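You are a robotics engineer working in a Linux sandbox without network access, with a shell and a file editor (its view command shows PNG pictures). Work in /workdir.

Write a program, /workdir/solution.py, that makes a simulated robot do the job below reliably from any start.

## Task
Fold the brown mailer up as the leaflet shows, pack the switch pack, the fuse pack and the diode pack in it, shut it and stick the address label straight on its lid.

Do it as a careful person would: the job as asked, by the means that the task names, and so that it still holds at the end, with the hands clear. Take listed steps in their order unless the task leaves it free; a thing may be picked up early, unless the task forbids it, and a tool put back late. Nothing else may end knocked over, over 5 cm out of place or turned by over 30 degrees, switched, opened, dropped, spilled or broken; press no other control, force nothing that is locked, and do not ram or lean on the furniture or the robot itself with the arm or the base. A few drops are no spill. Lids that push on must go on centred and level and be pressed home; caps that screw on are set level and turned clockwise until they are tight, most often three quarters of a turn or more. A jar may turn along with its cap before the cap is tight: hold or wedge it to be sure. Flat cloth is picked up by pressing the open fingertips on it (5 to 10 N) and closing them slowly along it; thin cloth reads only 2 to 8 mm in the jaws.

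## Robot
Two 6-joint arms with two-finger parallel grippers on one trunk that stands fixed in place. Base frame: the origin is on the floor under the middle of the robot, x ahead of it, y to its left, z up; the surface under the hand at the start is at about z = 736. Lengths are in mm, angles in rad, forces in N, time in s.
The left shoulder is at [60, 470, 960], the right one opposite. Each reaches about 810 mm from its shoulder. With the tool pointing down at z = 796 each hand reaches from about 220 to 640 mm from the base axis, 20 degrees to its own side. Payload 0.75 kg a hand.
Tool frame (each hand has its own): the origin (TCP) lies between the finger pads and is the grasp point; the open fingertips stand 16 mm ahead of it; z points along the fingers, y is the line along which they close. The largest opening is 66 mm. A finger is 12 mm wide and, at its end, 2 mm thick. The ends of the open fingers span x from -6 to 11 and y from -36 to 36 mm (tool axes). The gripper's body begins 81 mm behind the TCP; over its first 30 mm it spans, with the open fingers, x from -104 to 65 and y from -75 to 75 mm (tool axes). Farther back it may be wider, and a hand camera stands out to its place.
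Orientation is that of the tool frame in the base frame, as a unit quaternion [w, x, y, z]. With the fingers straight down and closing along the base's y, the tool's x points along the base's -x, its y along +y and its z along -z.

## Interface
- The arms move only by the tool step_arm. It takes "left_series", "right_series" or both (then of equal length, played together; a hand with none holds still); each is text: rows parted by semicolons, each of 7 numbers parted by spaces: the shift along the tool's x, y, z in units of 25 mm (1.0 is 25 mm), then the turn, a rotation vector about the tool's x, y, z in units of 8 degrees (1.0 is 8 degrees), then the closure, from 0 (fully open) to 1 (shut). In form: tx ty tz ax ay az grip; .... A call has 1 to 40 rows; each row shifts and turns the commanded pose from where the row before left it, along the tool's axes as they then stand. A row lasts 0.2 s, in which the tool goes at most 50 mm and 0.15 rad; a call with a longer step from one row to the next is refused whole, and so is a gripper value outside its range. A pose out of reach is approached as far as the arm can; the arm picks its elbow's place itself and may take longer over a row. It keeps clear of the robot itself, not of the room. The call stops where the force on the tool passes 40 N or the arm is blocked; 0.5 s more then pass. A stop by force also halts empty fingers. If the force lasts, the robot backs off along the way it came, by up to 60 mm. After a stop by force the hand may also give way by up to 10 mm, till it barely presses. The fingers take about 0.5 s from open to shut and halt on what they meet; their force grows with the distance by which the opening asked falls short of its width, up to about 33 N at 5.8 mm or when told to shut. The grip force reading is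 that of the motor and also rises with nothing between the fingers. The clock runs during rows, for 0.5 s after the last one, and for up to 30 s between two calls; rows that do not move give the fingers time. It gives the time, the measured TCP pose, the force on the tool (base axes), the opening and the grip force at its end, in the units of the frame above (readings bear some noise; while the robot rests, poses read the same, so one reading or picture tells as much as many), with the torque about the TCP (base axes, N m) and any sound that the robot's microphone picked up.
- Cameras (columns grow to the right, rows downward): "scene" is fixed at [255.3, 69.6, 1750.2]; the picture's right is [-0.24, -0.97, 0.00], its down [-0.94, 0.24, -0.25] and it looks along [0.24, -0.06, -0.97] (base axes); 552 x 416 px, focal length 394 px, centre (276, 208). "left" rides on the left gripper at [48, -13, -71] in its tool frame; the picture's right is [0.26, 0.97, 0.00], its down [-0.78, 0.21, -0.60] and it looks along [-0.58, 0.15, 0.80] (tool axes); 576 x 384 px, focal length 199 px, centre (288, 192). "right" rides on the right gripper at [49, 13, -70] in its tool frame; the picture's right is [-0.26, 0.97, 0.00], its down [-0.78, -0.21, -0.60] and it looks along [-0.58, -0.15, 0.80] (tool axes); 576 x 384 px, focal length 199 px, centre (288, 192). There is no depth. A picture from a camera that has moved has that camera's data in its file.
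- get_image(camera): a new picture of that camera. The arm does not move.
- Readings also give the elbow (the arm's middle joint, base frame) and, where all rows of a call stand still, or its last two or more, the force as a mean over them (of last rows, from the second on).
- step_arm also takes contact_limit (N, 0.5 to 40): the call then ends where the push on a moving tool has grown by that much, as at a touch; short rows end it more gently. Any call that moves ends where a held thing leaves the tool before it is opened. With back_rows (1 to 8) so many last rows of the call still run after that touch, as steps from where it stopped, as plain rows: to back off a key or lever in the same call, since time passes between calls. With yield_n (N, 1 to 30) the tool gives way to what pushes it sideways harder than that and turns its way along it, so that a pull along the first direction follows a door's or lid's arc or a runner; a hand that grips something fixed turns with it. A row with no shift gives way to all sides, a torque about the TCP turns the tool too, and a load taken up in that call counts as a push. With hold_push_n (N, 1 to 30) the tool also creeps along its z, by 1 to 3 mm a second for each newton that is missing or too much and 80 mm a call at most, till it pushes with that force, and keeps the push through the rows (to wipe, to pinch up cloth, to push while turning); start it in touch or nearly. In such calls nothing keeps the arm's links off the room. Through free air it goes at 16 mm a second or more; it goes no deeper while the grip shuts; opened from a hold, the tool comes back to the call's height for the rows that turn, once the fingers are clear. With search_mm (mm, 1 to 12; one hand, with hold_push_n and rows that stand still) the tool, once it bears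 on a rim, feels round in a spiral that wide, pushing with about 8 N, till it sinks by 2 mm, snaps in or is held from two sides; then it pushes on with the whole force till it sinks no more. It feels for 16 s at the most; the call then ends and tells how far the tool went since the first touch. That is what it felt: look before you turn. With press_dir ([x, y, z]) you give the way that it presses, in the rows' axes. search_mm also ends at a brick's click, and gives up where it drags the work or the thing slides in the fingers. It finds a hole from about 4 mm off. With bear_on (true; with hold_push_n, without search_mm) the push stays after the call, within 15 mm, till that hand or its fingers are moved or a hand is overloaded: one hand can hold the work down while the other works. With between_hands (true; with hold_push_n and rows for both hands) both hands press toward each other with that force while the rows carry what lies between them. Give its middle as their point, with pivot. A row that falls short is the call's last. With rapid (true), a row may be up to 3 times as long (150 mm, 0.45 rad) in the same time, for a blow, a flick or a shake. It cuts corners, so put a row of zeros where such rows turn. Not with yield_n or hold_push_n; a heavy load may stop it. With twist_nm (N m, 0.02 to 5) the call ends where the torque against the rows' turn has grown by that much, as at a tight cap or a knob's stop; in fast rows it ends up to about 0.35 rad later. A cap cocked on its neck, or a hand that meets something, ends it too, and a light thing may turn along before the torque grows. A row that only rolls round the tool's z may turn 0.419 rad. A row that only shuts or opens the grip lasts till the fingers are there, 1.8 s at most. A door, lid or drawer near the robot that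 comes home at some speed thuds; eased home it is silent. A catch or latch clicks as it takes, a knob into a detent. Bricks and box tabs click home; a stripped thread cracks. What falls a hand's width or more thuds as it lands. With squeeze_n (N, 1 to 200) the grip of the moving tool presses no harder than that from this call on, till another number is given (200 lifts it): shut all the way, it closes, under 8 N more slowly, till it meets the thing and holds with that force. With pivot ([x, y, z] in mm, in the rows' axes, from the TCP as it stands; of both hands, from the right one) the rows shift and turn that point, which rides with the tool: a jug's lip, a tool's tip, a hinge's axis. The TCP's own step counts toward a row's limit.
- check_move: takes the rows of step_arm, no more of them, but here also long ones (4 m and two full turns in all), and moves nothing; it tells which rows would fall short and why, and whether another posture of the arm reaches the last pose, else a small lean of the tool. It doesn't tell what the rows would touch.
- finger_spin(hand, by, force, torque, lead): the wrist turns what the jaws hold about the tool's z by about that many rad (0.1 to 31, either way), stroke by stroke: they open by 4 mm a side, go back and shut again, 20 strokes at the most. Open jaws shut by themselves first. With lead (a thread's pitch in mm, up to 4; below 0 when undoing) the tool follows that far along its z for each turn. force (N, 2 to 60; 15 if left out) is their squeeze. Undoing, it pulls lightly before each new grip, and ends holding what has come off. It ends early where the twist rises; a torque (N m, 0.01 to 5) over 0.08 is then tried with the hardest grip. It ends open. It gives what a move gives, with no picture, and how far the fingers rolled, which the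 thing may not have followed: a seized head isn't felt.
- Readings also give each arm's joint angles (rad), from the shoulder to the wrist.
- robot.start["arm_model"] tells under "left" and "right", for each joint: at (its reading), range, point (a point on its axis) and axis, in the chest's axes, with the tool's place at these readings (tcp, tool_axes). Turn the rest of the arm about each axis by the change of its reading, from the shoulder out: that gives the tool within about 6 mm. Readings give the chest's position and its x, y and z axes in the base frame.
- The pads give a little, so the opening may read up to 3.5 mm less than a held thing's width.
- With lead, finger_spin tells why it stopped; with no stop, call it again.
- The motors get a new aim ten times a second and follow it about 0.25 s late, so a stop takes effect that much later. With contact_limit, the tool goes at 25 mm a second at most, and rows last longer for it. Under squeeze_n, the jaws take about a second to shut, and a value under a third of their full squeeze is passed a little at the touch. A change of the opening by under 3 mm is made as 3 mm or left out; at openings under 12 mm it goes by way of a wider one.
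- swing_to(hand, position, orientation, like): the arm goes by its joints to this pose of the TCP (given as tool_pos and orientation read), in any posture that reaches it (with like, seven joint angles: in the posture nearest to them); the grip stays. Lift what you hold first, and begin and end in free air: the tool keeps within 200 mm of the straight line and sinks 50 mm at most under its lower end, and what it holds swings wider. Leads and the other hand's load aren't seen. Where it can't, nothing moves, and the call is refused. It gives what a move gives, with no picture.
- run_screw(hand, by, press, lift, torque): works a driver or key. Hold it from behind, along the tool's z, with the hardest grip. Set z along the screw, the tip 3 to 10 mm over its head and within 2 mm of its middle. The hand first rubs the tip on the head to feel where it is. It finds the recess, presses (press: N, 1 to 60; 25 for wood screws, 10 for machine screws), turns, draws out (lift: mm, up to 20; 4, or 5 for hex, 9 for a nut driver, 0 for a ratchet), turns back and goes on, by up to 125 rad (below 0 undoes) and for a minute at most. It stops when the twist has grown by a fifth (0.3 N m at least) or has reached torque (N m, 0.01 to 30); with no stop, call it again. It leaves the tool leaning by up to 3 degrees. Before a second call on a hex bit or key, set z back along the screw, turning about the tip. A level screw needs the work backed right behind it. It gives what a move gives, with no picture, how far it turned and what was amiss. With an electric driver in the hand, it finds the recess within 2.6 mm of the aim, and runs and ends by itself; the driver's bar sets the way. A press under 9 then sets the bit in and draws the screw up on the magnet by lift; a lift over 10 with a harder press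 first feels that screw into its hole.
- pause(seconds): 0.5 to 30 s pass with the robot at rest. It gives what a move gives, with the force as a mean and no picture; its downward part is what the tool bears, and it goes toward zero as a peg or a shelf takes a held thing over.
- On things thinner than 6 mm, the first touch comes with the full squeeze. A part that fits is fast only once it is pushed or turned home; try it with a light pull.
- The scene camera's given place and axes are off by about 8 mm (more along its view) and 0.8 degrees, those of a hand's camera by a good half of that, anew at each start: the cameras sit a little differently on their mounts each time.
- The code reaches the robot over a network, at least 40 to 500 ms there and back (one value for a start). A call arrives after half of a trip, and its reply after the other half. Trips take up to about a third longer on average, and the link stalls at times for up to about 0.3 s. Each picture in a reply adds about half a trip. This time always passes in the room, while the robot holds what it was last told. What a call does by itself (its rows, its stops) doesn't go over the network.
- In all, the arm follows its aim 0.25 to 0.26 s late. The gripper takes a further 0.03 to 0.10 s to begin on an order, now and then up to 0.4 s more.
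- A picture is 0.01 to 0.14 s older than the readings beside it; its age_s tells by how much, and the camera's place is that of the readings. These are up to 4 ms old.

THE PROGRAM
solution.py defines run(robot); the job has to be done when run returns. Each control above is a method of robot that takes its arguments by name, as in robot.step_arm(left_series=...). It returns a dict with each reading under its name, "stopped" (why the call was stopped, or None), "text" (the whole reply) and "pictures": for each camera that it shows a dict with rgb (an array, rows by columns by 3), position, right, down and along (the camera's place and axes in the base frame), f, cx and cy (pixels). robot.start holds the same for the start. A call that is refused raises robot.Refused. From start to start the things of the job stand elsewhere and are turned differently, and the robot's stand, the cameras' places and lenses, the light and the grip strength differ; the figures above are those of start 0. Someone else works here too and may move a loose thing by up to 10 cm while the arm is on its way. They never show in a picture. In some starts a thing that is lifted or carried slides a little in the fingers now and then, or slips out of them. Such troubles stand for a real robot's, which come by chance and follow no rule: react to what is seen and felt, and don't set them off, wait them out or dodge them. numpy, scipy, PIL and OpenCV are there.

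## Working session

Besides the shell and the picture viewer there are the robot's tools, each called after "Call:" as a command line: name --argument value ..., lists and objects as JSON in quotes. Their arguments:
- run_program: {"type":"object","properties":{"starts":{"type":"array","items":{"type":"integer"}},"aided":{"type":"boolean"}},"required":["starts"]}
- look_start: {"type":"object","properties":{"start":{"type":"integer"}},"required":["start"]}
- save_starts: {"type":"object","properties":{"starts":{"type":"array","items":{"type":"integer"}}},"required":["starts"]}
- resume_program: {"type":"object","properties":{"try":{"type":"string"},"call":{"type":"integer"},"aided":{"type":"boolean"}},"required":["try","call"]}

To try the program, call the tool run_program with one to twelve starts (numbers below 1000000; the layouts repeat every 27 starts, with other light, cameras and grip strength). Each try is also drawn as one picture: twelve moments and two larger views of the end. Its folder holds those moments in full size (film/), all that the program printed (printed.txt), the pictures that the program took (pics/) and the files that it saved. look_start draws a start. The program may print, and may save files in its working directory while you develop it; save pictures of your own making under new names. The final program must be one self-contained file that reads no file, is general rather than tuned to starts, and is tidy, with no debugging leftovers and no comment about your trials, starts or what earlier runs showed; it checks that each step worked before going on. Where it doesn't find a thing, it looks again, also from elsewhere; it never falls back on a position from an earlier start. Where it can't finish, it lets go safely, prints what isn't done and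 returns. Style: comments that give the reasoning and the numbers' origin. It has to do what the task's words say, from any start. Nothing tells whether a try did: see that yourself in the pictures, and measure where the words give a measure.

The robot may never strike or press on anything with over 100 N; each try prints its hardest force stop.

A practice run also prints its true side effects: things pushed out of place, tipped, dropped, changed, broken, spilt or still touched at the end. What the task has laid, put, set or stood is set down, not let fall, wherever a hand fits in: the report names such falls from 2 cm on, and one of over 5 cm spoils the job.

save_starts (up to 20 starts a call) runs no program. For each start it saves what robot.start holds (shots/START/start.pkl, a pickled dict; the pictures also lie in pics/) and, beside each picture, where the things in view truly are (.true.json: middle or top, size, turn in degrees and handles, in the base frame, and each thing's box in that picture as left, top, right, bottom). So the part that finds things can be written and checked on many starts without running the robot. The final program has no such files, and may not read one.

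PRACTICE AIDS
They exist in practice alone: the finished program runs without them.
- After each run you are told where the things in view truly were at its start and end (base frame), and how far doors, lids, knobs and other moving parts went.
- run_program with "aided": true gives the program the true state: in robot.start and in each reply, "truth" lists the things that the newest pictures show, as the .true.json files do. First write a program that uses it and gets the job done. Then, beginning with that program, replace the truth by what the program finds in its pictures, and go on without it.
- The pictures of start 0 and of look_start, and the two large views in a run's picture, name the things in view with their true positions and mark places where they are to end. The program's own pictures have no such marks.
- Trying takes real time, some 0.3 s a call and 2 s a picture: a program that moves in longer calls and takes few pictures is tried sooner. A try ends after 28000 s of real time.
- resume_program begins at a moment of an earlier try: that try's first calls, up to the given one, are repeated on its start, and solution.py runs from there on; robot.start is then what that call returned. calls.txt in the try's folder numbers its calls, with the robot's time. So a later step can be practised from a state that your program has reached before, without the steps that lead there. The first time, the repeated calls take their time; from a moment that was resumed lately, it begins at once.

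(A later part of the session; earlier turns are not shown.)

```bash
cd /workdir && cat src/70_folding.py && cat dev/x_back.py && cat dev/aid.py
```

```text
# ---------------------------------------------------------------------------
# The folds
# ---------------------------------------------------------------------------

UPPER_ROLLS = (90, 135, 180, 225, 270)


def on_card(xs, ys):
    return [(sign * x, y, CARD) for sign in BOTH for x in xs for y in ys]


def out_of_line(across, limit):
    """A push that is far to one side of the hold spins the blank or twists it up."""
    return lambda a, b: ((a - b) @ across / limit) ** 4


def tip_up(shape):
    """With the back wall held down, all that lies before it is one long lever."""
    first, last = ({'bottom': angle, 'back wall': angle, 'front wall': 8} for angle in (32, 92))
    return Task([raising(shape, 'front wall', (-50, -25, 25, 50), first, 1.8, [last]),
                 pressing(shape, on_card((10, 35, 60), (70, 78)), [shape.bent(last)], -18 * Z - 4 * Y)], out_of_line(X, 45))


def crease_back_wall(shape, depth):
    goal, now = {'back wall': depth}, shape.angles['back wall']
    ways = all_ways(spots_on('lid', (15, 35, 60), (-58, 58)), range(30, 151, 15), (15, 22, 30, 42), UPPER_ROLLS,
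                    follows=(0, 0.25, 0.5))
    return Task([sweeping(shape, 'lid', ways, goal, dwell=14, back_to=(78 - now) / (depth - now)),
                 pressing(shape, on_card([138], (-10, 15, 40)), [shape.bent({'back wall': a}) for a in (120, depth)])],
                out_of_line(X, 90))


def crease_front_wall(shape, depth):
    """The fingers' rail may press the back wall down a little; that springs back."""
    back = shape.angles['back wall']
    goals = ({'bottom': 0, 'front wall': max(shape.slope('front wall'), 55)},
             {'front wall': depth, 'back wall': min(back, 28)}, {'front wall': 88, 'back wall': back})
    return Task([pinching(shape, 'front wall', spots_on('front wall', 42, (-55, -28, 28, 55), MID), goals, 18)])


def holding_front(shape, side, *also_clear_of):
    """A pinch on the front wall, away from the side that is worked on."""
    spots = [(-SIDES[side] * x, -94, MID) for x in (28, 45, 62)]
    return pinching(shape, 'front wall', spots, also_clear_of=also_clear_of, push=-8 * Z)


def fold_ear(shape, side, end):
    name = f'{side} {end} ear'
    spots = [PANELS[name].outline[0].tolist() + [0]]
    ways = all_ways(np.sign(spots) * [(121, 76, 0), (121, 92, 0)], ALL_ROUND, (25, 36, 50, 65), ALL_ROUND[::3], follows=(0.25, 0.5, 0.75))
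    return Task([sweeping(shape, name, ways, {name: 166}, dwell=3, back_to=0.45), holding_front(shape, side)])


def side_angles(side, outer, top, inner):
    return {f'{side} outer wall': outer, f'{side} wall top': top, f'{side} inner wall': inner}


def raise_side(shape, side):
    spots = [spot for spot in on_card((20, 60, 105), (-25, 0, 25)) if shape.distance(np.array(spot)) < 2]
    return Task([raising(shape, f'{side} inner wall', (-30, -15, 0, 15, 30), side_angles(side, 0, 13, 42), 2.9),
                 pressing(shape, spots, push=-18 * Z + 4 * SIDES[side] * X)], out_of_line(Y, 35))


def roll_side(shape, side):
    name = f'{side} inner wall'
    goals = side_angles(side, 90, 15, 35), side_angles(side, 90, 60, 60)
    return Task([rolling(shape, name, spots_on(name, 44, (-25, -12, 0, 12, 25)), goals), holding_front(shape, side)])


def lock_side(shape, side):
    name = f'{side} inner wall'
    goals = side_angles(side, 90, 32, 36), side_angles(side, 90, 90, 90)
    return Task([doubling(shape, name, f'{side} outer wall', spots_on(name, 42, (-25, -12, 0, 12, 25)), range(-40, 41, 10), goals, 1.6),
                 holding_front(shape, side)])
STEPS=[(tip_up,0,{'bottom':42,'back wall':42},lambda A:A['back wall']>25),
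 (lambda s:crease_front_wall(s,136),0,{'bottom':0,'front wall':85},lambda A:A['front wall']>60),
 (lambda s:crease_back_wall(s,150),0,{'back wall':85},lambda A:A['back wall']>60)]
for d in SIDES:
    STEPS+=[(lambda s,d=d,e=e:fold_ear(s,d,e),0,{f'{d} {e} ear':90},lambda A,n=f'{d} {e} ear':A[n]>78) for e in ('back','front')]
    sl=lambda A,d=d:sum(A[n] for n in side_angles(d,0,0,0))
    STEPS+=[(lambda s,d=d:raise_side(s,d),0,side_angles(d,0,3,27),lambda A,sl=sl:sl(A)>18),
      (lambda s,d=d:roll_side(s,d),0,side_angles(d,46,28,30),lambda A,sl=sl:sl(A)>75),
      (lambda s,d=d:lock_side(s,d),0,side_angles(d,90,90,90),lambda A,sl=sl:sl(A)>255)]
def main(robot):
    fine('perform',8)
    steps(begin(robot,Handler),STEPS)
_view=Rig.view
def _aided_view(self,arm=None):
    v=_view(self,arm)
    if B.mailer is not None: B.mailer=B.mailer.bent(SPY.angles())
    return v
Rig.view=_aided_view
LAST=[0]; OUT=[{}]
def show_look(b,r,*a):
    t=SPY.tstr().replace(', ',',')
    if t!=LAST[0] and not any(x.push.any() for x in b.rig.arms): LAST[0]=t; return f'{ps(b.mailer.pose)} {t}'
trace(Bench,'look',show_look)
trace(Handler,'drag',lambda b,r,parts,track:ps(track[-1]))
trace(Handler,'engage',lambda b,r,*a:' '.join(map(wstr,r)))
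def begin(robot,cls):
    global B
    if robot.start['time']>1:
        B=b=cls.__new__(cls); b.rig=Rig.__new__(Rig); b.rig.robot=Spy(robot); b.rig.left,b.rig.right=b.rig.arms=[Arm.__new__(Arm) for _ in range(2)]; load(b)
    else:
        B=b=cls(Spy(robot))
        b.rig.move(*[Path(a).through(joint_line(a.q,PARKED)) for a in b.rig.arms])
        log('scatter',b.calibrate(),ps(b.mailer.pose),b.rig.table_z,SPY.tstr()); save(b,'cal')
    return b
def run(robot):
    try: main(robot)
    except Exception: log(' < '.join(f'{f.name}:{f.lineno}' for f in traceback.extract_tb(sys.exc_info()[2])[::-1]),repr(sys.exc_info()[1]))
    raise SystemExit('test')
trace(Handler,'tow',lambda b,r,parts,track:wstr(parts[0])+ps(track[-1]))
def steps(b,STEPS,tries=2):
    for i,(t,tog,out,done) in enumerate(STEPS):
      for k in range(tries+1):
        if done(b.mailer.angles): break
        if k==tries: return
        def later():
            s=b.shape.bent(out)
            for t,_,o,_ in STEPS[i+1:]: yield t(s); s=s.bent(o)
        OUT[0]=out; task=t(b.shape); log('step',i,[len(k.ways.cost) for k in task.strokes])
        try:
            parts=b.engage(task,later(),tog)
            save(b,''); b.perform(parts); b.look(*[p.arm for p in parts]); save(b,'')
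        except Setback as e: log('SETBACK',i,e); b.recover()
    log('DONE')
def fine(name,rows=8):
    """log the true angles every few rows of this method"""
    f=getattr(Handler,name)
    def g(b,*a,**k):
        global CALL_ROWS
        CALL_ROWS=rows; take=Rig.take; seen=[SPY.angles()]; o=[]
        def t(s,r):
            take(s,r); A=SPY.angles(); d={n:v for n,v in A.items() if abs(v-seen[0].get(n,0))>2.5}
            if d: seen[0].update(d); m=SPY.truth['brown mailer']; o.append(' '.join(f'{SHORT[k]}{v:.0f}' for k,v in d.items())+(f" T{m['tilt']:.0f}" if m['tilt']>1.5 else ''))
        Rig.take=t
        try: return f(b,*a,**k)
        finally:
            CALL_ROWS=40; Rig.take=take
            if o: log(name,'|'.join(o))
    setattr(Handler,name,g)
```

Call:
run_program --starts '[0,2,3,8]' --aided true

```text
start 0: the program crashed; ended at 562 s after 339 calls; force stops 0; side effects: none; picture: runs/063_start0/film.png
truly, at the start (base frame, mm): brown mailer middle [406.0, -111.0, 738.0], turned -129.0 degrees; switch pack middle [404.0, 105.0, 744.0], turned 122.0 degrees; brown mailer inside top [410.0, -113.0, 739.0], turned -129.0 degrees; fuse pack middle [424.0, 185.0, 744.0], turned -158.0 degrees; diode pack middle [598.0, 109.0, 744.0], turned -28.0 degrees; address label middle [674.0, 129.0, 812.0], turned -113.0 degrees; brown mailer right front ear middle [279.0, -139.0, 738.0], turned to -0.0 degrees (shut 90.0, open 0.0); brown mailer front wall middle [342.0, -59.0, 738.0], turned to 0.0 degrees (shut 90.0, open 0.0); brown mailer right outer wall middle [334.0, -200.0, 738.0], turned to -0.0 degrees (shut 90.0, open 0.0); brown mailer right wall top middle [312.0, -228.0, 738.0], turned to -0.0 degrees (shut 90.0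, open 0.0); brown mailer left front ear middle [407.0, 20.0, 738.0], turned to -0.0 degrees (shut 90.0, open 0.0); brown mailer right inner wall middle [291.0, -254.0, 738.0], turned to -0.0 degrees (shut 90.0, open 0.0); brown mailer right back ear middle [405.0, -242.0, 738.0], turned to 0.0 degrees (shut 90.0, open 0.0); brown mailer back wall middle [471.0, -163.0, 738.0], turned to -0.0 degrees (shut 90.0, open 0.0); brown mailer left outer wall middle [479.0, -21.0, 738.0], turned to -0.0 degrees (shut 90.0, open 0.0); brown mailer left wall top middle [501.0, 6.0, 738.0], turned to -0.0 degrees (shut 90.0, open 0.0)
truly, at the end (base frame, mm): brown mailer middle [486.0, -60.0, 738.0], turned -170.0 degrees; switch pack middle [404.0, 105.0, 744.0], turned 122.0 degrees; brown mailer inside top [486.0, -64.0, 739.0], turned -170.0 degrees; fuse pack middle [424.0, 185.0, 744.0], turned -158.0 degrees; diode pack middle [598.0, 109.0, 744.0], turned -28.0 degrees; address label middle [674.0, 129.0, 812.0], turned -113.0 degrees; thumb screw middle [447.0, -608.0, 795.0], turned -99.0 degrees; brown mailer tuck flap middle [523.0, -271.0, 836.0], turned to 0.0 degrees (shut 90.0, open 0.0); case cover middle [446.0, -710.0, 796.0], turned -99.0 degrees; brown mailer right lid wing middle [418.0, -222.0, 796.0], turned to 0.5 degrees (shut 90.0, open 0.0); grip clip middle [498.0, -682.0, 780.0], turned -99.0 degrees; torch body middle [446.0, -710.0, 773.0], turned -99.0 degrees; brown mailer lid middle [512.0, -206.0, 796.0], turned to -0.5 degrees (shut 90.0, open 0.0); brown mailer right back ear middle [398.0, -154.0, 754.0], turned to 0.6 degrees (shut 90.0, open 0.0)
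truly, parts that move: brown mailer right front ear turns from 90 (shut) to 0 (open) degrees: -0 at the start, -0.4 to -0 on the way, -0.4 at the end; brown mailer front wall turns from 90 (shut) to 0 (open) degrees: 0 at the start, 0 to 134.4 on the way, 78.6 at the end; brown mailer right outer wall turns from 90 (shut) to 0 (open) degrees: -0 at the start, -0 to 3 on the way, 0.6 at the end; brown mailer right wall top turns from 90 (shut) to 0 (open) degrees: -0 at the start, -0.1 to 0.2 on the way, 0.2 at the end; brown mailer left front ear turns from 90 (shut) to 0 (open) degrees: -0 at the start, -0.4 to -0 on the way, -0.4 at the end; brown mailer right inner wall turns from 90 (shut) to 0 (open) degrees: -0 at the start, -0 to 0.2 on the way, 0 at the end; brown mailer right back ear turns from 90 (shut) to 0 (open) degrees: 0 at the start, -0.1 to 0.6 on the way, 0.6 at the end; brown mailer back wall turns from 90 (shut) to 0 (open) degrees: -0 at the start, -0 to 80.2 on the way, 31.4 at the end
test

start 2: the program crashed; ended at 371 s after 286 calls; force stops 0; side effects: none; picture: runs/063_start2/film.png
truly, at the start (base frame, mm): brown mailer middle [334.0, -116.0, 747.0], turned -86.0 degrees; switch pack middle [418.0, 158.0, 754.0], turned 167.0 degrees; brown mailer inside top [338.0, -116.0, 749.0], turned -86.0 degrees; fuse pack middle [510.0, 154.0, 754.0], turned 154.0 degrees; diode pack middle [340.0, 193.0, 754.0], turned -176.0 degrees; address label middle [586.0, 145.0, 821.0], turned -88.0 degrees; brown mailer back wall middle [417.0, -110.0, 747.0], turned to -0.0 degrees (shut 90.0, open 0.0); brown mailer front wall middle [251.0, -123.0, 747.0], turned to 0.0 degrees (shut 90.0, open 0.0); brown mailer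 left outer wall middle [325.0, -2.0, 747.0], turned to -0.0 degrees (shut 90.0, open 0.0); brown mailer left back ear middle [407.0, -8.0, 747.0], turned to 0.0 degrees (shut 90.0, open 0.0); brown mailer left front ear middle [244.0, -21.0, 747.0], turned to -0.0 degrees (shut 90.0, open 0.0); brown mailer left wall top middle [322.0, 33.0, 747.0], turned to -0.0 degrees (shut 90.0, open 0.0); brown mailer right outer wall middle [343.0, -231.0, 747.0], turned to -0.0 degrees (shut 90.0, open 0.0); brown mailer right back ear middle [423.0, -212.0, 747.0], turned to 0.0 degrees (shut 90.0, open 0.0); brown mailer right front ear middle [260.0, -225.0, 747.0], turned to -0.0 degrees (shut 90.0, open 0.0); brown mailer lid middle [498.0, -104.0, 747.0], turned to -0.0 degrees (shut 90.0, open 0.0)
truly, at the end (base frame, mm): brown mailer middle [291.0, -134.0, 748.0], turned -1.0 degrees; brown mailer inside top [291.0, -130.0, 750.0], turned -1.0 degrees; fuse pack middle [510.0, 154.0, 754.0], turned 154.0 degrees; diode pack middle [340.0, 193.0, 754.0], turned -176.0 degrees; address label middle [586.0, 145.0, 821.0], turned -88.0 degrees; brown mailer back wall middle [293.0, -51.0, 748.0], turned to 0.3 degrees (shut 90.0, open 0.0); brown mailer lid middle [295.0, 30.0, 748.0], turned to 0.0 degrees (shut 90.0, open 0.0); brown mailer right back ear middle [395.0, -55.0, 747.0], turned to 0.1 degrees (shut 90.0, open 0.0); brown mailer right lid wing middle [390.0, 28.0, 747.0], turned to 0.1 degrees (shut 90.0, open 0.0); brown mailer left back ear middle [190.0, -50.0, 748.0], turned to 0.1 degrees (shut 90.0, open 0.0); brown mailer left lid wing middle [200.0, 33.0, 748.0], turned to 0.0 degrees (shut 90.0, open 0.0); brown mailer front wall middle [289.0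, -217.0, 748.0], turned to -0.3 degrees (shut 90.0, open 0.0); brown mailer right outer wall middle [406.0, -137.0, 748.0], turned to 0.0 degrees (shut 90.0, open 0.0); brown mailer right front ear middle [391.0, -218.0, 748.0], turned to 0.0 degrees (shut 90.0, open 0.0); brown mailer tuck flap middle [297.0, 108.0, 748.0], turned to 0.0 degrees (shut 90.0, open 0.0); brown mailer left outer wall middle [176.0, -131.0, 748.0], turned to 0.1 degrees (shut 90.0, open 0.0)
truly, parts that move: brown mailer back wall turns from 90 (shut) to 0 (open) degrees: -0 at the start, -0 to 9.6 on the way, 0.3 at the end; brown mailer front wall turns from 90 (shut) to 0 (open) degrees: 0 at the start, -0.3 to 6.7 on the way, -0.3 at the end; brown mailer left outer wall turns from 90 (shut) to 0 (open) degrees: -0 at the start, -0 to 0.1 on the way, 0.1 at the end; brown mailer left back ear turns from 90 (shut) to 0 (open) degrees: 0 at the start, 0 to 0.1 on the way, 0.1 at the end; brown mailer left front ear turns from 90 (shut) to 0 (open) degrees: -0 at the start, -12.9 to -0 on the way, -0.6 at the end; brown mailer left wall top turns from 90 (shut) to 0 (open) degrees: -0 at the start, -0 to -0 on the way, -0 at the end; brown mailer right outer wall turns from 90 (shut) to 0 (open) degrees: -0 at the start, -0 to 1.4 on the way, 0 at the end; brown mailer right back ear turns from 90 (shut) to 0 (open) degrees: 0 at the start, 0 to 0.1 on the way, 0.1 at the end
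test

start 3: the program crashed; ended at 433 s after 302 calls; force stops 0; side effects: none; picture: runs/063_start3/film.png
truly, at the start (base frame, mm): brown mailer middle [373.0, -90.0, 737.0], turned 127.0 degrees; switch pack middle [294.0, 248.0, 743.0], turned -71.0 degrees; brown mailer inside top [370.0, -92.0, 738.0], turned 127.0 degrees; fuse pack middle [308.0, 144.0, 743.0], turned -93.0 degrees; diode pack middle [429.0, 169.0, 743.0], turned 143.0 degrees; address label middle [493.0, 155.0, 811.0], turned -92.0 degrees; label feeder middle [553.0, 153.0, 773.0], turned -92.0 degrees; brown mailer right outer wall middle [304.0, 2.0, 737.0], turned to -0.0 degrees (shut 90.0, open 0.0); brown mailer right back ear middle [246.0, -57.0, 737.0], turned to 0.0 degrees (shut 90.0, open 0.0); brown mailer right wall top middle [283.0, 30.0, 737.0], turned to -0.0 degrees (shut 90.0, open 0.0); brown mailer right inner wall middle [262.0, 57.0, 737.0], turned to -0.0 degrees (shut 90.0, open 0.0); brown mailer back wall middle [307.0, -140.0, 737.0], turned to -0.0 degrees (shut 90.0, open 0.0); brown mailer right front ear middle [376.0, 41.0, 737.0], turned to -0.0 degrees (shut 90.0, open 0.0); brown mailer right lid wing middle [185.0, -113.0, 737.0], turned to 0.0 degrees (shut 90.0, open 0.0); brown mailer front wall middle [439.0, -40.0, 737.0], turned to 0.0 degrees (shut 90.0, open 0.0); brown mailer lid middle [242.0, -189.0, 737.0], turned to -0.0 degrees (shut 90.0, open 0.0)
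truly, at the end (base frame, mm): brown mailer middle [274.0, -163.0, 738.0], turned 30.0 degrees; switch pack middle [294.0, 248.0, 743.0], turned -71.0 degrees; brown mailer inside top [272.0, -159.0, 740.0], turned 30.0 degrees; diode pack middle [429.0, 169.0, 743.0], turned 143.0 degrees; address label middle [493.0, 155.0, 811.0], turned -92.0 degrees; brown mailer right back ear middle [322.0, -41.0, 737.0], turned to 0.3 degrees (shut 90.0, open 0.0); brown mailer back wall middle [233.0, -91.0, 737.0], turned to 1.5 degrees (shut 90.0, open 0.0); brown mailer right lid wing middle [275.0, 27.0, 737.0], turned to 0.1 degrees (shut 90.0, open 0.0); brown mailer right outer wall middle [374.0, -106.0, 738.0], turned to 0.2 degrees (shut 90.0, open 0.0); brown mailer lid middle [192.0, -20.0, 737.0], turned to 0.1 degrees (shut 90.0, open 0.0); brown mailer right wall top middle [404.0, -88.0, 738.0], turned to -0.0 degrees (shut 90.0, open 0.0); brown mailer right front ear middle [402.0, -180.0, 752.0], turned to -1.3 degrees (shut 90.0, open 0.0); brown mailer front wall middle [314.0, -232.0, 753.0], turned to 24.9 degrees (shut 90.0, open 0.0); brown mailer right inner wall middle [433.0, -71.0, 739.0], turned to 0.1 degrees (shut 90.0, open 0.0); brown mailer tuck flap middle [153.0, 47.0, 737.0], turned to -0.0 degrees (shut 90.0, open 0.0); brown mailer left lid wing middle [110.0, -68.0, 737.0], turned to 0.0 degrees (shut 90.0, open 0.0)
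truly, parts that move: brown mailer right outer wall turns from 90 (shut) to 0 (open) degrees: -0 at the start, -0 to 3.1 on the way, 0.2 at the end; brown mailer right back ear turns from 90 (shut) to 0 (open) degrees: 0 at the start, 0 to 0.3 on the way, 0.3 at the end; brown mailer right wall top turns from 90 (shut) to 0 (open) degrees: -0 at the start, -0.1 to 0.2 on the way, -0 at the end; brown mailer right inner wall turns from 90 (shut) to 0 (open) degrees: -0 at the start, -0 to 0.1 on the way, 0.1 at the end; brown mailer back wall turns from 90 (shut) to 0 (open) degrees: -0 at the start, -0 to 16.3 on the way, 1.5 at the end; brown mailer right front ear turns from 90 (shut) to 0 (open) degrees: -0 at the start, -1.3 to 0.1 on the way, -1.3 at the end; brown mailer right lid wing turns from 90 (shut) to 0 (open) degrees: 0 at the start, 0 to 0.1 on the way, 0.1 at the end; brown mailer front wall turns from 90 (shut) to 0 (open) degrees: 0 at the start, 0 to 24.9 on the way, 24.9 at the end
test

start 8: the program crashed; ended at 443 s after 204 calls; force stops 0; side effects: none; picture: runs/063_start8/film.png
truly, at the start (base frame, mm): brown mailer middle [460.0, -242.0, 746.0], turned 3.0 degrees; switch pack middle [305.0, 65.0, 753.0], turned 39.0 degrees; brown mailer inside top [460.0, -238.0, 748.0], turned 3.0 degrees; fuse pack middle [399.0, 77.0, 753.0], turned 27.0 degrees; diode pack middle [413.0, 158.0, 753.0], turned 112.0 degrees; address label middle [541.0, 6.0, 820.0], turned -60.0 degrees; brown mailer left outer wall middle [346.0, -249.0, 746.0], turned to -0.0 degrees (shut 90.0, open 0.0); brown mailer left wall top middle [311.0, -251.0, 746.0], turned to -0.0 degrees (shut 90.0, open 0.0); brown mailer left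 back ear middle [353.0, -167.0, 746.0], turned to 0.0 degrees (shut 90.0, open 0.0); brown mailer tuck flap middle [446.0, -1.0, 746.0], turned to -0.0 degrees (shut 90.0, open 0.0); brown mailer left inner wall middle [277.0, -253.0, 746.0], turned to -0.0 degrees (shut 90.0, open 0.0); brown mailer left front ear middle [363.0, -330.0, 746.0], turned to -0.0 degrees (shut 90.0, open 0.0); brown mailer back wall middle [456.0, -159.0, 746.0], turned to -0.0 degrees (shut 90.0, open 0.0); brown mailer left lid wing middle [356.0, -84.0, 746.0], turned to 0.0 degrees (shut 90.0, open 0.0); brown mailer front wall middle [465.0, -325.0, 746.0], turned to 0.0 degrees (shut 90.0, open 0.0); brown mailer lid middle [451.0, -78.0, 746.0], turned to -0.0 degrees (shut 90.0, open 0.0)
truly, at the end (base frame, mm): brown mailer middle [390.0, -202.0, 746.0], turned -70.0 degrees; switch pack middle [305.0, 65.0, 753.0], turned 39.0 degrees; brown mailer inside top [394.0, -200.0, 748.0], turned -70.0 degrees; fuse pack middle [399.0, 77.0, 753.0], turned 27.0 degrees; diode pack middle [413.0, 158.0, 753.0], turned 112.0 degrees; address label middle [541.0, 6.0, 820.0], turned -60.0 degrees; brown mailer right front ear middle [372.0, -318.0, 776.0], turned to -0.7 degrees (shut 90.0, open 0.0); brown mailer right lid wing middle [485.0, -268.0, 859.0], turned to 13.7 degrees (shut 90.0, open 0.0); brown mailer right inner wall middle [454.0, -374.0, 748.0], turned to 1.2 degrees (shut 90.0, open 0.0); brown mailer right wall top middle [442.0, -342.0, 747.0], turned to 1.2 degrees (shut 90.0, open 0.0); thumb screw middle [493.0, -678.0, 803.0], turned -89.0 degrees; brown mailer right outer wall middle [430.0, -310.0, 746.0], turned to 0.0 degrees (shut 90.0, open 0.0);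 brown mailer tuck flap middle [470.0, -172.0, 934.0], turned to -0.0 degrees (shut 90.0, open 0.0); brown mailer right back ear middle [476.0, -279.0, 777.0], turned to 8.6 degrees (shut 90.0, open 0.0); brown mailer front wall middle [336.0, -222.0, 777.0], turned to 79.1 degrees (shut 90.0, open 0.0); brown mailer lid middle [457.0, -177.0, 858.0], turned to -1.0 degrees (shut 90.0, open 0.0)
truly, parts that move: brown mailer left outer wall turns from 90 (shut) to 0 (open) degrees: -0 at the start, -0 to 4.2 on the way, 0.7 at the end; brown mailer left wall top turns from 90 (shut) to 0 (open) degrees: -0 at the start, -0 to 0.5 on the way, 0.5 at the end; brown mailer left back ear turns from 90 (shut) to 0 (open) degrees: 0 at the start, -1.4 to 1.1 on the way, -1.2 at the end; brown mailer tuck flap turns from 90 (shut) to 0 (open) degrees: -0 at the start, -0 to -0 on the way, -0 at the end; brown mailer left inner wall turns from 90 (shut) to 0 (open) degrees: -0 at the start, -0 to -0 on the way, -0 at the end; brown mailer left front ear turns from 90 (shut) to 0 (open) degrees: -0 at the start, -0.8 to -0 on the way, -0.7 at the end; brown mailer back wall turns from 90 (shut) to 0 (open) degrees: -0 at the start, -0 to 139.5 on the way, 80.5 at the end; brown mailer left lid wing turns from 90 (shut) to 0 (open) degrees: 0 at the start, -2.7 to 0.2 on the way, -1.4 at the end
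test
```

```bash
cd /workdir && cat src/10_geometry.py src/20_mailer.py src/55_strokes.py
```

```text
# ---------------------------------------------------------------------------
# Geometry
# ---------------------------------------------------------------------------

X, Y, Z = np.eye(3)
LEVEL = np.array([1.0, 1.0, 0.0])


def norm(v):
    return np.linalg.norm(v, axis=-1)


def unit(v):
    v = np.asarray(v, float)
    return v / np.maximum(norm(v), 1e-12)[..., None]


def dot(a, b):
    return (np.asarray(a) * b).sum(-1)


def sind(angle):
    return np.sin(np.radians(angle))


def cosd(angle):
    return np.cos(np.radians(angle))


def wrap(angle, period=360.0):
    return (angle + period / 2) % period - period / 2


def pose_of(axes=np.eye(3), origin=np.zeros(3)):
    axes, origin = np.asarray(axes, float), np.asarray(origin, float)
    pose = np.zeros(np.broadcast_shapes(axes.shape[:-2], origin.shape[:-1]) + (4, 4))
    pose[..., :3, :3], pose[..., :3, 3], pose[..., 3, 3] = axes, origin, 1
    return pose


def shift(offset):
    return pose_of(origin=offset)


def rotate(pose, vector):
    return np.einsum('...ij,...j->...i', pose[..., :3, :3], np.asarray(vector, float))


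def apply(pose, point):
    return rotate(pose, point) + pose[..., :3, 3]


def inverse(pose):
    back = pose_of(np.swapaxes(pose[..., :3, :3], -1, -2))
    back[..., :3, 3] = -rotate(back, pose[..., :3, 3])
    return back


def turn(axis, angle, through=np.zeros(3)):
    """Rotation about a line."""
    k = np.cross(np.eye(3), axis)
    angle = np.asarray(angle, float)[..., None, None]
    pose = pose_of(np.eye(3) + sind(angle) * k + (1 - cosd(angle)) * (k @ k))
    pose[..., :3, 3] = through - rotate(pose, through)
    return pose


def nudge(twist):
    """The small motion given by a rotation vector (rad) and a shift."""
    return pose_of(Rotation.from_rotvec(twist[..., :3]).as_matrix(), twist[..., 3:])


def twist_of(pose):
    return np.concatenate([Rotation.from_matrix(pose[..., :3, :3]).as_rotvec(), pose[..., :3, 3]], -1)


def lying(x, y, z, yaw):
    """The pose of a thing that lies level."""
    return shift(np.stack(np.broadcast_arrays(x, y, z), -1)) @ turn(Z, yaw)


def heading(vector):
    return np.degrees(np.arctan2(vector[..., 1], vector[..., 0]))


def yaw_of(pose):
    return heading(pose[..., :3, 0])


def between(a, b, share, point=np.zeros(3)):
    """Poses from a to b in which the given point of the body goes straight."""
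    share = np.asarray(share, float)[:, None]
    axes = a @ nudge(share * twist_of(inverse(a) @ b))
    return placed(axes, point, (1 - share) * apply(a, point) + share * apply(b, point))


def placed(orientation, point, target):
    """The pose with this orientation that has the body's point at the target."""
    return pose_of(orientation[..., :3, :3], target - rotate(orientation, point))
# ---------------------------------------------------------------------------
# The mailer
# ---------------------------------------------------------------------------
# Its frame lies on the table under the middle of the bottom, with x along the
# long side and y toward the lid.  The outlines are the die-cut shape of the
# flat blank in that frame.  Hinges lie halfway up the card, and their angles
# count from flat (0) toward the finished box (90).

CARD = 3.0
MID = CARD / 2
SIDES = {'right': 1, 'left': -1}

Panel = namedtuple('Panel', 'parent hinge outward outline')


def mirrored(half):
    return half + [(-x, y) for x, y in half[::-1] if x]


def die_cut():
    panels = {}

    def add(name, parent, hinge, outward, outline, flip=(1, 1)):
        outline = np.array(outline, float) * flip
        if cv2.contourArea(outline.astype(np.float32), True) < 0:
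            outline = outline[::-1]
        panels[name] = Panel(parent, np.r_[np.multiply(hinge, flip), MID],
                             np.r_[np.multiply(outward, flip), 0.0], outline)

    # The bottom's angle is how far the mailer is tipped up about its back edge.
    add('bottom', None, (0, 51.5), (0, -1), mirrored([(83.2, -51.5), (83.2, 51.5)]))
    add('front wall', 'bottom', (0, -51.5), (0, -1),
        mirrored([(0, -103.3), (7.5, -106.2), (11.3, -114.3), (80, -114.3), (80, -51.5)]))
    add('back wall', 'bottom', (0, 51.5), (0, 1), mirrored([(80, 51.5), (80, 114.5)]))
    add('lid', 'back wall', (0, 114.5), (0, 1), mirrored([(72.3, 114.5), (72.3, 213.8)]))
    add('tuck', 'lid', (0, 213.8), (0, 1),
        mirrored([(67.5, 213.8), (67.5, 251), (64.9, 261), (57.5, 268.3), (47.5, 271)]))
    for side, sx in SIDES.items():
        for end, sy in (('back', 1), ('front', -1)):
            add(f'{side} {end} ear', f'{end} wall', (80, 83), (1, 0),
                [(80, 54.8), (124.5, 54.8), (127.5, 58), (127.5, 96.5), (102.5, 111.2), (80, 112.5)], (sx, sy))
        add(f'{side} outer wall', 'bottom', (83.2, 0), (1, 0),
            [(83.2, -53), (146.4, -53), (146.4, 53), (83.2, 53)], (sx, 1))
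        add(f'{side} wall top', f'{side} outer wall', (146.4, 0), (1, 0),
            [(146.4, -49.5), (153, -49.5), (153, 49.5), (146.4, 49.5)], (sx, 1))
        add(f'{side} inner wall', f'{side} wall top', (153, 0), (1, 0),
            [(153, -49), (215, -46), (215, 46), (153, 49)], (sx, 1))
        add(f'{side} wing', 'lid', (72.3, 163), (1, 0),
            [(72.3, 116.9), (88, 121.3), (98, 127), (112.3, 140.6), (125.9, 159.4), (125.9, 188.9),
             (72.3, 208.3)], (sx, 1))
    return panels


PANELS = die_cut()
NAMES = list(PANELS)


def hinge_axis(name):
    return np.cross(PANELS[name].outward, Z)


def carried_by(name):
    """The panel and all that hang on it."""
    return [name] + [n for child in NAMES if PANELS[child].parent == name for n in carried_by(child)]


def edge_samples(spacing=4.0):
    """Points along every panel's outline: their panel, place and outward normal."""
    rows = []
    for index, panel in enumerate(PANELS.values()):
        for a, b in zip(panel.outline, np.roll(panel.outline, -1, 0)):
            count = int(norm(b - a) / spacing)
            along = unit(b - a)
            rows += [[index, *(a + (b - a) * (k + 1) / (count + 1)), MID, along[1], -along[0], 0]
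                     for k in range(count)]
    rows = np.array(rows)
    return rows[:, 0].astype(int), rows[:, 1:4], rows[:, 4:]


def panel_chart(scale=2, reach=280):
    """A function that tells which panel a point of the flat blank is on (-1: none)."""
    chart = np.zeros((2 * reach * scale,) * 2, np.uint8)
    for index, panel in enumerate(PANELS.values()):
        cv2.fillPoly(chart, [np.rint((panel.outline + reach) * scale).astype(np.int32)], index + 1)

    def lookup(points):
        cell = np.clip(np.rint((points[..., :2] + reach) * scale), 0, len(chart) - 1).astype(int)
        return chart[cell[..., 1], cell[..., 0]].astype(int) - 1
    return lookup


def hull_sides(outline):
    """The outward normals of a convex hull's sides, and a point on each."""
    hull = cv2.convexHull(outline.astype(np.float32))[:, 0]
    hull = np.c_[hull, np.zeros(len(hull))]
    return unit(np.cross(np.roll(hull, -1, 0) - hull, Z)), hull


EDGE_PANEL, EDGE_POINT, EDGE_NORMAL = edge_samples()
panel_at = panel_chart()
PANEL_SIDES = {name: hull_sides(panel.outline) for name, panel in PANELS.items()}


class Mailer:
    """Where the mailer lies and how far each of its hinges is bent."""

    def __init__(self, pose=np.eye(4), angles=None):
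        self.pose = pose
        self.angles = {**dict.fromkeys(NAMES, 0.0), **(angles or {})}
        self.frame = {None: pose}
        for name, panel in PANELS.items():
            self.frame[name] = self.frame[panel.parent] @ turn(hinge_axis(name), self.angles[name], panel.hinge)
        self.frames = np.array([self.frame[name] for name in NAMES])

    def at(self, pose):
        return Mailer(pose, self.angles)

    def bent(self, angles):
        return Mailer(self.pose, {**self.angles, **angles})

    def slope(self, name):
        """The sum of the hinges' angles from the bottom out to this panel."""
        return self.angles[name] + self.slope(PANELS[name].parent) if name else 0.0

    def locked(self, side):
        """Whether this side's wall is rolled in all the way."""
        return self.slope(f'{side} inner wall') > 255

    def corners(self, name):
        outline = PANELS[name].outline
        return apply(self.frame[name], np.c_[outline, np.full(len(outline), MID)])

    def cast(self, eye, points):
        """For rays from the eye through the points: the first panel hit (-1: none)
        and how far behind the point that is."""
        back = inverse(self.frames)
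        start = apply(back, eye)[:, None]
        ray = (points - eye) @ self.frames[:, :3, :3]
        share = (MID - start[..., 2]) / np.where(abs(ray[..., 2]) < 1e-9, 1e-9, ray[..., 2])
        hit = panel_at(start + share[..., None] * ray) == np.arange(len(NAMES))[:, None]
        share = np.where(hit & (share > 0), share, np.inf)
        first = share.min(0)
        return np.where(first < np.inf, share.argmin(0), -1), (first - 1) * norm(points - eye)

    def distance(self, points, names=NAMES):
        """From each point to the nearest of these panels; it comes out a little short off their corners."""
        flat = np.ascontiguousarray(points.reshape(-1, 3).T, np.float32)
        nearest = np.full(flat.shape[1], np.inf, np.float32)
        for name in names:
            normals, corners = PANEL_SIDES[name]
            normals = rotate(self.frame[name], np.vstack([Z, normals]))
            offsets = dot(normals, apply(self.frame[name], np.vstack([MID * Z, corners])))
            beyond = np.float32(normals) @ flat - np.float32(offsets)[:, None]
            nearest = np.minimum(nearest, np.maximum(abs(beyond[0]) - MID, 0) ** 2 + beyond[1:].max(0, initial=0) ** 2)
        return np.sqrt(nearest).reshape(points.shape[:-1])
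# ---------------------------------------------------------------------------
# Strokes: what a hand does, told in the mailer's frame
# ---------------------------------------------------------------------------
# A stroke can be made in many ways, with the hand leaning this way or that.
# All of them are worked out together, so that the arms can take their pick.

DOWN = turn(Y, 180)
BOTH = (1, -1)
ALL_ROUND = np.arange(0, 360, 15)

# axes: the tool's orientation.  spot: where it touches, on the flat blank.  finger: the
# one that touches (+-1, along the tool's y).  follow: the share of a panel's turn that the tool makes too.
Ways = namedtuple('Ways', 'axes spot finger follow cost')
# A pose on a stroke, for each way.  shape is how the mailer is bent by then;
# the hand has to be clear of all its panels but those named in touching.
Key = namedtuple('Key', 'tool gap shape touching speed push wait', defaults=((), 60.0, NO_PUSH, 0.0))


def leaning(azimuth, elevation, roll):
    """The orientation that has the wrist in this direction from the tip.  At roll 180
    the big camera is uppermost; at 90 the finger +1 is, at 270 the finger -1."""
    return turn(Z, azimuth) @ turn(Y, 90 - np.asarray(elevation)) @ DOWN @ turn(Z, -np.asarray(roll))


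def all_ways(spots, azimuths, elevations, rolls, fingers=(1,), follows=(0,)):
    spot, azimuth, elevation, roll, finger, follow = map(np.array, zip(*itertools.product(
        spots, azimuths, elevations, rolls, fingers, follows)))
    return Ways(leaning(azimuth, elevation, roll), spot.astype(float), finger, follow, np.zeros(len(spot)))


def some(ways, index):
    return Ways(*(values[index] for values in ways))


def fingertip(finger, gap):
    return TIP + np.multiply.outer(finger, Y) * gap / 2


def touching(axes, finger, gap, point, toward):
    """The tool pose in which the fingertip's corner that leads in this direction is at the point."""
    lead = np.clip(8 * rotate(inverse(axes), toward), -1, 1)
    return placed(axes, fingertip(finger, gap) + lead * (np.ptp(TIP_X) / 2, 0 if gap else 1.5, 0), point)


def backed_off(key, back=30.0, up=12.0):
    return key._replace(tool=shift(up * Z) @ key.tool @ shift(-back * Z), speed=100.0, push=NO_PUSH, wait=0.0)


class Stroke:
    """The ways in which keys_for(shape, ways) leaves the hand clear of table and mailer.
    The first two keys are free of the card; the third touches it or takes hold."""

    def __init__(self, shape, ways, keys_for, also_clear_of=(), fingers=(1,)):
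        self.keys_for = keys_for
        keys = keys_for(shape, ways)
        room, alive = np.full(len(ways.cost), np.inf), np.arange(len(ways.cost))
        for key in keys[len(keys) // 2:] + keys[:len(keys) // 2] + [keys[2]._replace(shape=s) for s in also_clear_of]:
            hand = hand_balls(key.gap)
            balls = moved_balls(key.tool[alive], hand)
            gaps = np.minimum(key.shape.distance(balls[..., :3], [n for n in NAMES if n not in key.touching]),
                              balls[..., 2]) - hand[:, 3]
            # The farther from the working tip, the less sure is a ball's place relative to the card.
            tips = fingertip(np.outer(fingers, ways.finger[alive]), key.gap)
            wanted = np.clip(0.15 * norm(hand[:, :3] - tips[:, :, None]).min(0), 0, 12)
            room[alive] = np.minimum(room[alive], ((gaps + 1) / (wanted + 1)).min(1))
            alive = alive[room[alive] > 0.3]
        self.ways = some(ways._replace(cost=ways.cost + 2 * np.maximum(1 - room, 0)), alive)
        self.keys = [key._replace(tool=key.tool[alive]) for key in keys]

    def thinned(self, count):
        """A copy with no more than that many ways, cheap ones by preference."""
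        kept = np.argsort(self.ways.cost + np.random.default_rng(0).uniform(0, 3, len(self.ways.cost)))[:count]
        thin = copy.copy(self)
        thin.ways, thin.keys = some(self.ways, kept), [key._replace(tool=key.tool[kept]) for key in self.keys]
        return thin

    def single(self, index, shape):
        """The keys of one way, for the mailer's shape as it is known now."""
        return [key._replace(tool=key.tool[0]) for key in self.keys_for(shape, some(self.ways, [index]))]


def pressing(shape, spots, also_clear_of=(), push=-18 * Z):
    """The shut fingertips come down on one of these spots (in the mailer's frame)."""
    def keys_for(shape, ways):
        on = Key(touching(ways.axes, 1, 0, ways.spot, -Z), 0, shape, speed=12, push=push, wait=0.2)
        return [backed_off(on, 20, 25), backed_off(on, 0, 6), on]

    ways = all_ways(spots, ALL_ROUND[::2], (43, 54, 68), (90, 135, 180, 225, 270))
    return Stroke(shape, ways, keys_for, also_clear_of)


def flap_length(name):
    panel = PANELS[name]
    return ((panel.outline - panel.hinge[:2]) @ panel.outward[:2]).max()


def spots_on(name, out, along, z=0.0):
    """Points of the blank that far out from a panel's hinge and along it; z = 0 is the underside."""
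    panel = PANELS[name]
    return [panel.hinge * LEVEL + o * panel.outward + a * hinge_axis(name) + z * Z
            for o in np.atleast_1d(out) for a in along]


def scooping(name, spots, azimuths, elevations, follows=(0,)):
    """Ways with the hand open and leaning outward, where the lower finger does the work."""
    ways = all_ways(spots, heading(PANELS[name].outward) + np.array(azimuths), elevations, (90, 270), follows=follows)
    askew = 1 + dot(unit(ways.axes[:, :3, 2] * LEVEL), PANELS[name].outward)
    return ways._replace(finger=-np.sign(ways.axes[:, 2, 1]), cost=4 * askew)


def astride(name, spots, skews, pitches=(0,), finger=-1):
    """Ways in which the hand points at a flat panel's hinge from outside, with a finger toward each face.
    The upper (1) or the lower (-1) finger does the work.  follow is how far the hand is pitched up about the hinge."""
    outward = PANELS[name].outward
    ways = all_ways(spots, heading(outward) + np.array(skews), [0], (90, 270), follows=pitches)
    return ways._replace(finger=finger * np.sign(ways.axes[:, 2, 1]), cost=3 + 3 * ways.axes[:, :3, 2] @ outward)


def on_the_way(shape, goals, step=18.0):
    """The shapes from this one through each of the goals, no more than a step apart in the sum of their angles."""
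    shapes = [shape]
    for goal in goals:
        start = shapes[-1]
        count = int(sum(abs(angle - start.angles[n]) for n, angle in goal.items()) / step) + 1
        shapes += [start.bent({n: start.angles[n] + (angle - start.angles[n]) * k / count for n, angle in goal.items()})
                   for k in range(1, count + 1)]
    return shapes


def raising(shape, name, along, goal, lift, then=()):
    """Raise a flap that lies flat to the goal, at one of these places along its cut edge, which takes the force lift.
    If further goals are given, the finger lets go, slips under the flap and carries it on to them.

    No finger gets under card on a table.  But a steep finger that stands on the table and presses its pad
    against the cut edge carries it up by friction.  The blank yields to that push, and the arm falls back
    by some mm now and then; so the finger goes on shoving the blank toward the other hand while it rises."""
    outward, axis = PANELS[name].outward, hinge_axis(name)

    def keys_for(shape, ways):
        def key(bent, out, up=0.0, pitch=ways.follow, overlap=0.0, push=NO_PUSH, **more):
            frame = np.eye(4) if bent is shape else bent.frame[name]
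            point = apply(frame, ways.spot - overlap * outward) + out * outward + up * Z
            return Key(touching(turn(axis, pitch) @ ways.axes, ways.finger, OPEN, point, -Z), OPEN, bent, (name,),
                       push=rotate(frame, push), **more)

        press, shapes = -9 * outward, on_the_way(shape, [goal], 13)[1:]
        near = key(shape, 5, 6)
        keys = [backed_off(near, 20, 15), near, key(shape, 3.5, push=-4 * Z, speed=12, wait=0.2),
                key(shape, 0, push=press / 4 - 3 * Z, speed=8), key(shape, -2, push=press - 2 * Z, speed=4, wait=0.4)]
        keys += [key(bent, -2 - 8 * k / len(shapes), push=press + lift * Z, speed=25) for k, bent in enumerate(shapes, 1)]
        keys.append(key(shapes[-1], 10, 5))
        if then:
            keys += [key(shape, 10, 12, 48), key(shape, -6, 6, 48, 14)]
            keys += [key(bent, -6, 0, 48, 16, speed=100) for bent in on_the_way(shape, then, 36)[1:]]
            keys += [keys[-3], keys[-5]]
        return keys + [backed_off(keys[-1], 25, 10)]

    ways = astride(name, spots_on(name, flap_length(name), along, 0.6), (-24, -12, 0, 12, 24), (66, 74, 82))
    return Stroke(shape, ways._replace(cost=6 * ways.cost + (ways.follow < 70)), keys_for)


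def under_edge(shape, name, ways, axes, face, gap=OPEN):
    """The tool pose in which a finger bears on a flap's underside with its tip at the way's spot; or, while
    the finger's face (given as a direction toward the tip) leans over the flap, with that face on the flap's edge."""
    panel, frame = PANELS[name], shape.frame[name]
    overlap = flap_length(name) - (ways.spot - panel.hinge) @ panel.outward
    face = rotate(inverse(frame), face)
    lean = np.maximum(np.arctan2(-face[:, 2], -face @ panel.outward), 0)[:, None]
    point = ways.spot + overlap[:, None] * ((1 - np.cos(lean)) * panel.outward - np.sin(lean) * Z)
    return touching(axes, ways.finger, gap, apply(frame, point), frame[:3, 2])


def rolling(shape, name, spots, goals):
    """Roll a raised flap over through these goals with the pad of the outer finger, and let it spring back."""
    def keys_for(shape, ways):
        axes = turn(hinge_axis(name), ways.follow) @ ways.axes
        arc = [Key(under_edge(bent, name, ways, axes, axes[:, :3, 2]), OPEN, bent, (name,))
               for bent in on_the_way(shape, goals, 24)]
        near = arc[0]._replace(tool=shift(9 * PANELS[name].outward + 3 * Z) @ arc[0].tool)
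        return [backed_off(near), near, *arc[1:], arc[-3], backed_off(arc[-4], 25, 10)]

    return Stroke(shape, astride(name, spots, (-30, -15, 0, 15, 30), (58, 70, 82)), keys_for)


def doubling(shape, name, base, spots, skews, goals, dwell):
    """Fold a flap over until it lies on the base panel, from the side of the fold: one finger pushes it round
    through these goals, the other comes to lie behind the base, and the hand shuts on the two."""
    sandwich = [name, PANELS[name].parent, base] + [n for n in NAMES if n.endswith('ear')]

    def keys_for(shape, ways):
        shapes = on_the_way(shape, goals, 22)
        frame = shapes[-1].frame[base]
        axes, across = frame @ ways.axes, frame[:3, 2]
        back = axes[:, :3, 2] - FINGER_TAPER * across
        arc = []
        for bent in shapes:
            height = apply(inverse(frame) @ bent.frame[name], ways.spot[0])[2]
            left = shapes[-1].slope(name) - bent.slope(name)
            gap = min(height + 0.2 * left, OPEN) if left < 100 else OPEN
            arc.append(Key(under_edge(bent, name, ways, axes, back, gap), gap, bent, sandwich, speed=30 if left < 100 else 60))
        near = arc[0]._replace(tool=shift(-9 * across) @ arc[0].tool)
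        return [backed_off(near), near, *arc[1:], arc[-1]._replace(gap=0.0, wait=dwell), arc[-3], arc[-5],
                backed_off(arc[-5], 30, 5)]

    return Stroke(shape, astride(name, spots, skews, finger=1), keys_for, fingers=BOTH)


def sweeping(shape, name, ways, goal, gap=0.0, dwell=0.0, lead=6.0, rubbing=(), back_to=0.0):
    """Push a panel's underside, without sliding on it, until the hinges have the goal's
    angles; dwell; then ease off along the same arc, to the share back_to of the way."""
    def keys_for(shape, ways):
        def key(share, off=0.0):
            bent = shape.bent({n: (1 - share) * shape.angles[n] + share * goal[n] for n in goal})
            frame = bent.frame[name]
            axis = rotate(frame, hinge_axis(next(iter(goal))))
            axes = turn(axis, ways.follow * share * sum(goal[n] - shape.angles[n] for n in goal)) @ ways.axes
            point = apply(frame, ways.spot - off * Z)
            point[:, 2] = np.maximum(point[:, 2], 3.0)
            return Key(touching(axes, ways.finger, gap, point, frame[:3, 2]), gap, bent, rubbing)

        first, last = key(0, lead), key(back_to, lead)
        arc = [key(share) for share in np.linspace(0, 1, 7)[1:]]
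        home = [key(share) for share in np.linspace(1, back_to, 5)[1:-1]]
        return [backed_off(first), first, *arc[:-1], arc[-1]._replace(wait=dwell), *home, last, backed_off(last)]

    return Stroke(shape, ways, keys_for)


def pinching(shape, name, spots, goals=(), dwell=0.0, also_clear_of=(), push=NO_PUSH):
    """Take a flap by its faces, lead it through these goals, dwelling at the last but one, and let go.
    No second hand is needed: the table takes the hinge's moment under the rest of the blank."""
    def keys_for(shape, ways):
        def key(bent, gap=0.0, **more):
            return Key(bent.frame[name] @ placed(ways.axes, TIP, ways.spot), gap, bent, (name,), **more)

        # The hand cannot lie flatter than 38 degrees; a lower flap is scooped up by the closing fingers.
        lack = max(38 - shape.slope(name), 0)
        held = shape.bent({name: shape.angles[name] + lack})
        keys = [key(held, min(28 + 1.7 * lack, OPEN))._replace(shape=shape, touching=()), key(held, wait=1.0, push=push)]
        for goal in goals:
            if goal is goals[-1]:
                keys[-1] = keys[-1]._replace(wait=keys[-1].wait + dwell)
            keys += map(key, on_the_way(keys[-1].shape, [goal])[1:])
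        keys.append(key(keys[-1].shape, 36 if goals else keys[0].gap, wait=0.6))
        return [backed_off(keys[0], 40, 5), *keys, backed_off(keys[-1], 40, 5)]

    return Stroke(shape, astride(name, spots, np.arange(-50, 51, 12.5)), keys_for, also_clear_of, BOTH)


def handles(shape):
    """The pinches by which the mailer can be towed."""
    grips = {'front wall': spots_on('front wall', 42, (-55, -28, 28, 55), MID)}
    for side in SIDES:
        if shape.locked(side):
            grips[f'{side} outer wall'] = spots_on(f'{side} outer wall', 45, (-25, 0, 25), 4.8)
        elif shape.slope(f'{side} outer wall') < 10:
            grips[f'{side} inner wall'] = spots_on(f'{side} inner wall', 42, (-28, 0, 28), MID)
    return [pinching(shape, name, spots) for name, spots in grips.items() if shape.slope(name) > 16]
```

```bash
cd /workdir && N=200 W=230 ./lg.sh | grep -v -e ' step ' -e ' drag ' | sed 's/look ([^ ]* /look /' | grep -v '/0 $'
```

```text
== 063_start0
188 302s engage R@[-25,-114,1] az-114 el0 r270 f74 L@[-10,78,3] az90 el43 r225 f0
207 341s perform F4 B9 T9|F9 B19 tip19 T19|B32 Ro3 tip32 T32|F0 B5 tip0 T5|F3 B22 Lo3 tip22 T22|B60 tip60 T60|B80 tip80 T80|B38 tip39 T39
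210 341s look M[430,-135,769]/63/37 B36 tip37
213 350s engage R@[-28,-94,2] az-102 el0 r90 f0
234 398s perform F60 tip0 T2|F106|F134|F132|F99|F80
236 398s look M[438,-140,738]/65/0 F80 B34
252 421s look M[460,-155,738]/71/0 F80 B34
269 442s look M[472,-170,738]/81/0 F80 B34
290 464s look M[471,-195,738]/108/0 F79 B34
311 488s look M[468,-180,738]/135/0 F79 B34
315 502s look M[468,-180,738]/135/0 F79 B31
320 517s tow R@[-55,-94,2] az-53 el0 r270 f0(480.0,-80.0)/-170.0
322 517s look M[481,-84,738]/-170/0 F79 B31
330 538s tow R@[28,-94,2] az-65 el0 r90 f0(480.0,-60.0)/-170.0
332 538s look M[486,-60,738]/-170/0 F79 B31
333 550s   >> left hand out of reach, approached as far as the arm can: row 28 (row 28: the arm would meet the robot's body; short by 22.0 mm and 0.017 rad)
335 552s SETBACK 2 a move was cut short (out of reach)
337 558s SETBACK 2 there is no place on the table where the arms can do this
states 52 188 210 213 236
== 063_start2
258 323s SETBACK 0 the mailer does not get to where it can be worked on
264 336s engage R@[25,-114,1] az-66 el0 r90 f66 L@[10,78,3] az60 el43 r135 f0
283 371s perform F7 B10 LFe-13 T10|F-0 B0|LFe-1
states 52 264 286
== 063_start3
274 381s SETBACK 0 the mailer does not get to where it can be worked on
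280 394s engage R@[50,-114,1] az-78 el0 r90 f74 L@[60,70,3] az60 el43 r270 f0
299 432s perform F8 B9 T9|F22 B16 Ro3 tip16 T16|F14 B0 Ro0 tip0|F23 B16 Ro3 tip16 T16|B2 Ro0 tip0
302 432s look M[274,-163,738]/30/1 F25
states 52 280 302
== 063_start8
56 120s engage R@[-50,-114,1] az-78 el0 r90 f74 L@[-60,78,3] az120 el43 r225 f0
78 161s perform F7 B10 T10|F12 B20 Lo3 tip20 T20|B31 tip31 T31|F0 B5 tip0 T5|F3 B23 tip23 T23|B62 tip62 T62|B82 tip82 T82|B40 tip40 T40
81 161s look M[460,-229,779]/4/38 B38 tip38
84 169s engage R@[-28,-94,2] az-90 el0 r90 f0
104 215s perform F58 tip0 T3|F97|F134|F109 T2|F80
106 215s look M[460,-238,746]/4/0 F80 B36
114 242s tow R@[-28,-94,2] az-65 el0 r90 f0(480.0,-120.0)/170.0
116 242s look M[479,-122,746]/170/0 F80 B35
121 262s look M[480,-120,751]/174/6 F80 B35
125 274s look M[480,-119,746]/175/0 F80 B35
126 285s   >> left hand out of reach, approached as far as the arm can: row 31 (row 31: the arm would meet the robot's body; short by 4.0 mm and 0.0 rad)
127 286s SETBACK 2 a move was cut short (out of reach)
134 302s engage R@[58,174,0] az90 el15 r180 f0.5 L@[138,-10,3] az-30 el54 r225 f0
160 352s perform B55|B91 lid5|B128|B139 lid21 RBe-6|B118 lid12 RBe-1|B83|lid9
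163 352s look M[481,-119,746]/175/0 F79 B82 lid9
173 388s tow R@[28,-94,2] az-78 el0 r270 f0(400.0,-200.0)/-70.0
175 388s look M[398,-198,746]/-70/0 F79 B80 lid9
179 398s engage R@[121,92,0] az15 el36 r90 f0.25 L@[-45,-94,2] az-128 el0 r90 f0
197 429s perform B91 RBe9 T4|B117 lid-12 RBe14 Ro-5 Rw21 Lw-3 T2|B113 RBe20 Rt3 Rw37 T2|lid-2 RBe8 Ro-2 Rw14
200 429s look M[390,-202,746]/-70/0 F79 B112 RBe9 Rw14
200 429s SETBACK 3 there is no place on the table where the arms can do this
203 443s look M[390,-202,746]/-70/0 F79 B80 RBe9 Rw14
states 52 56 81 84 106 134 163 179 200
```

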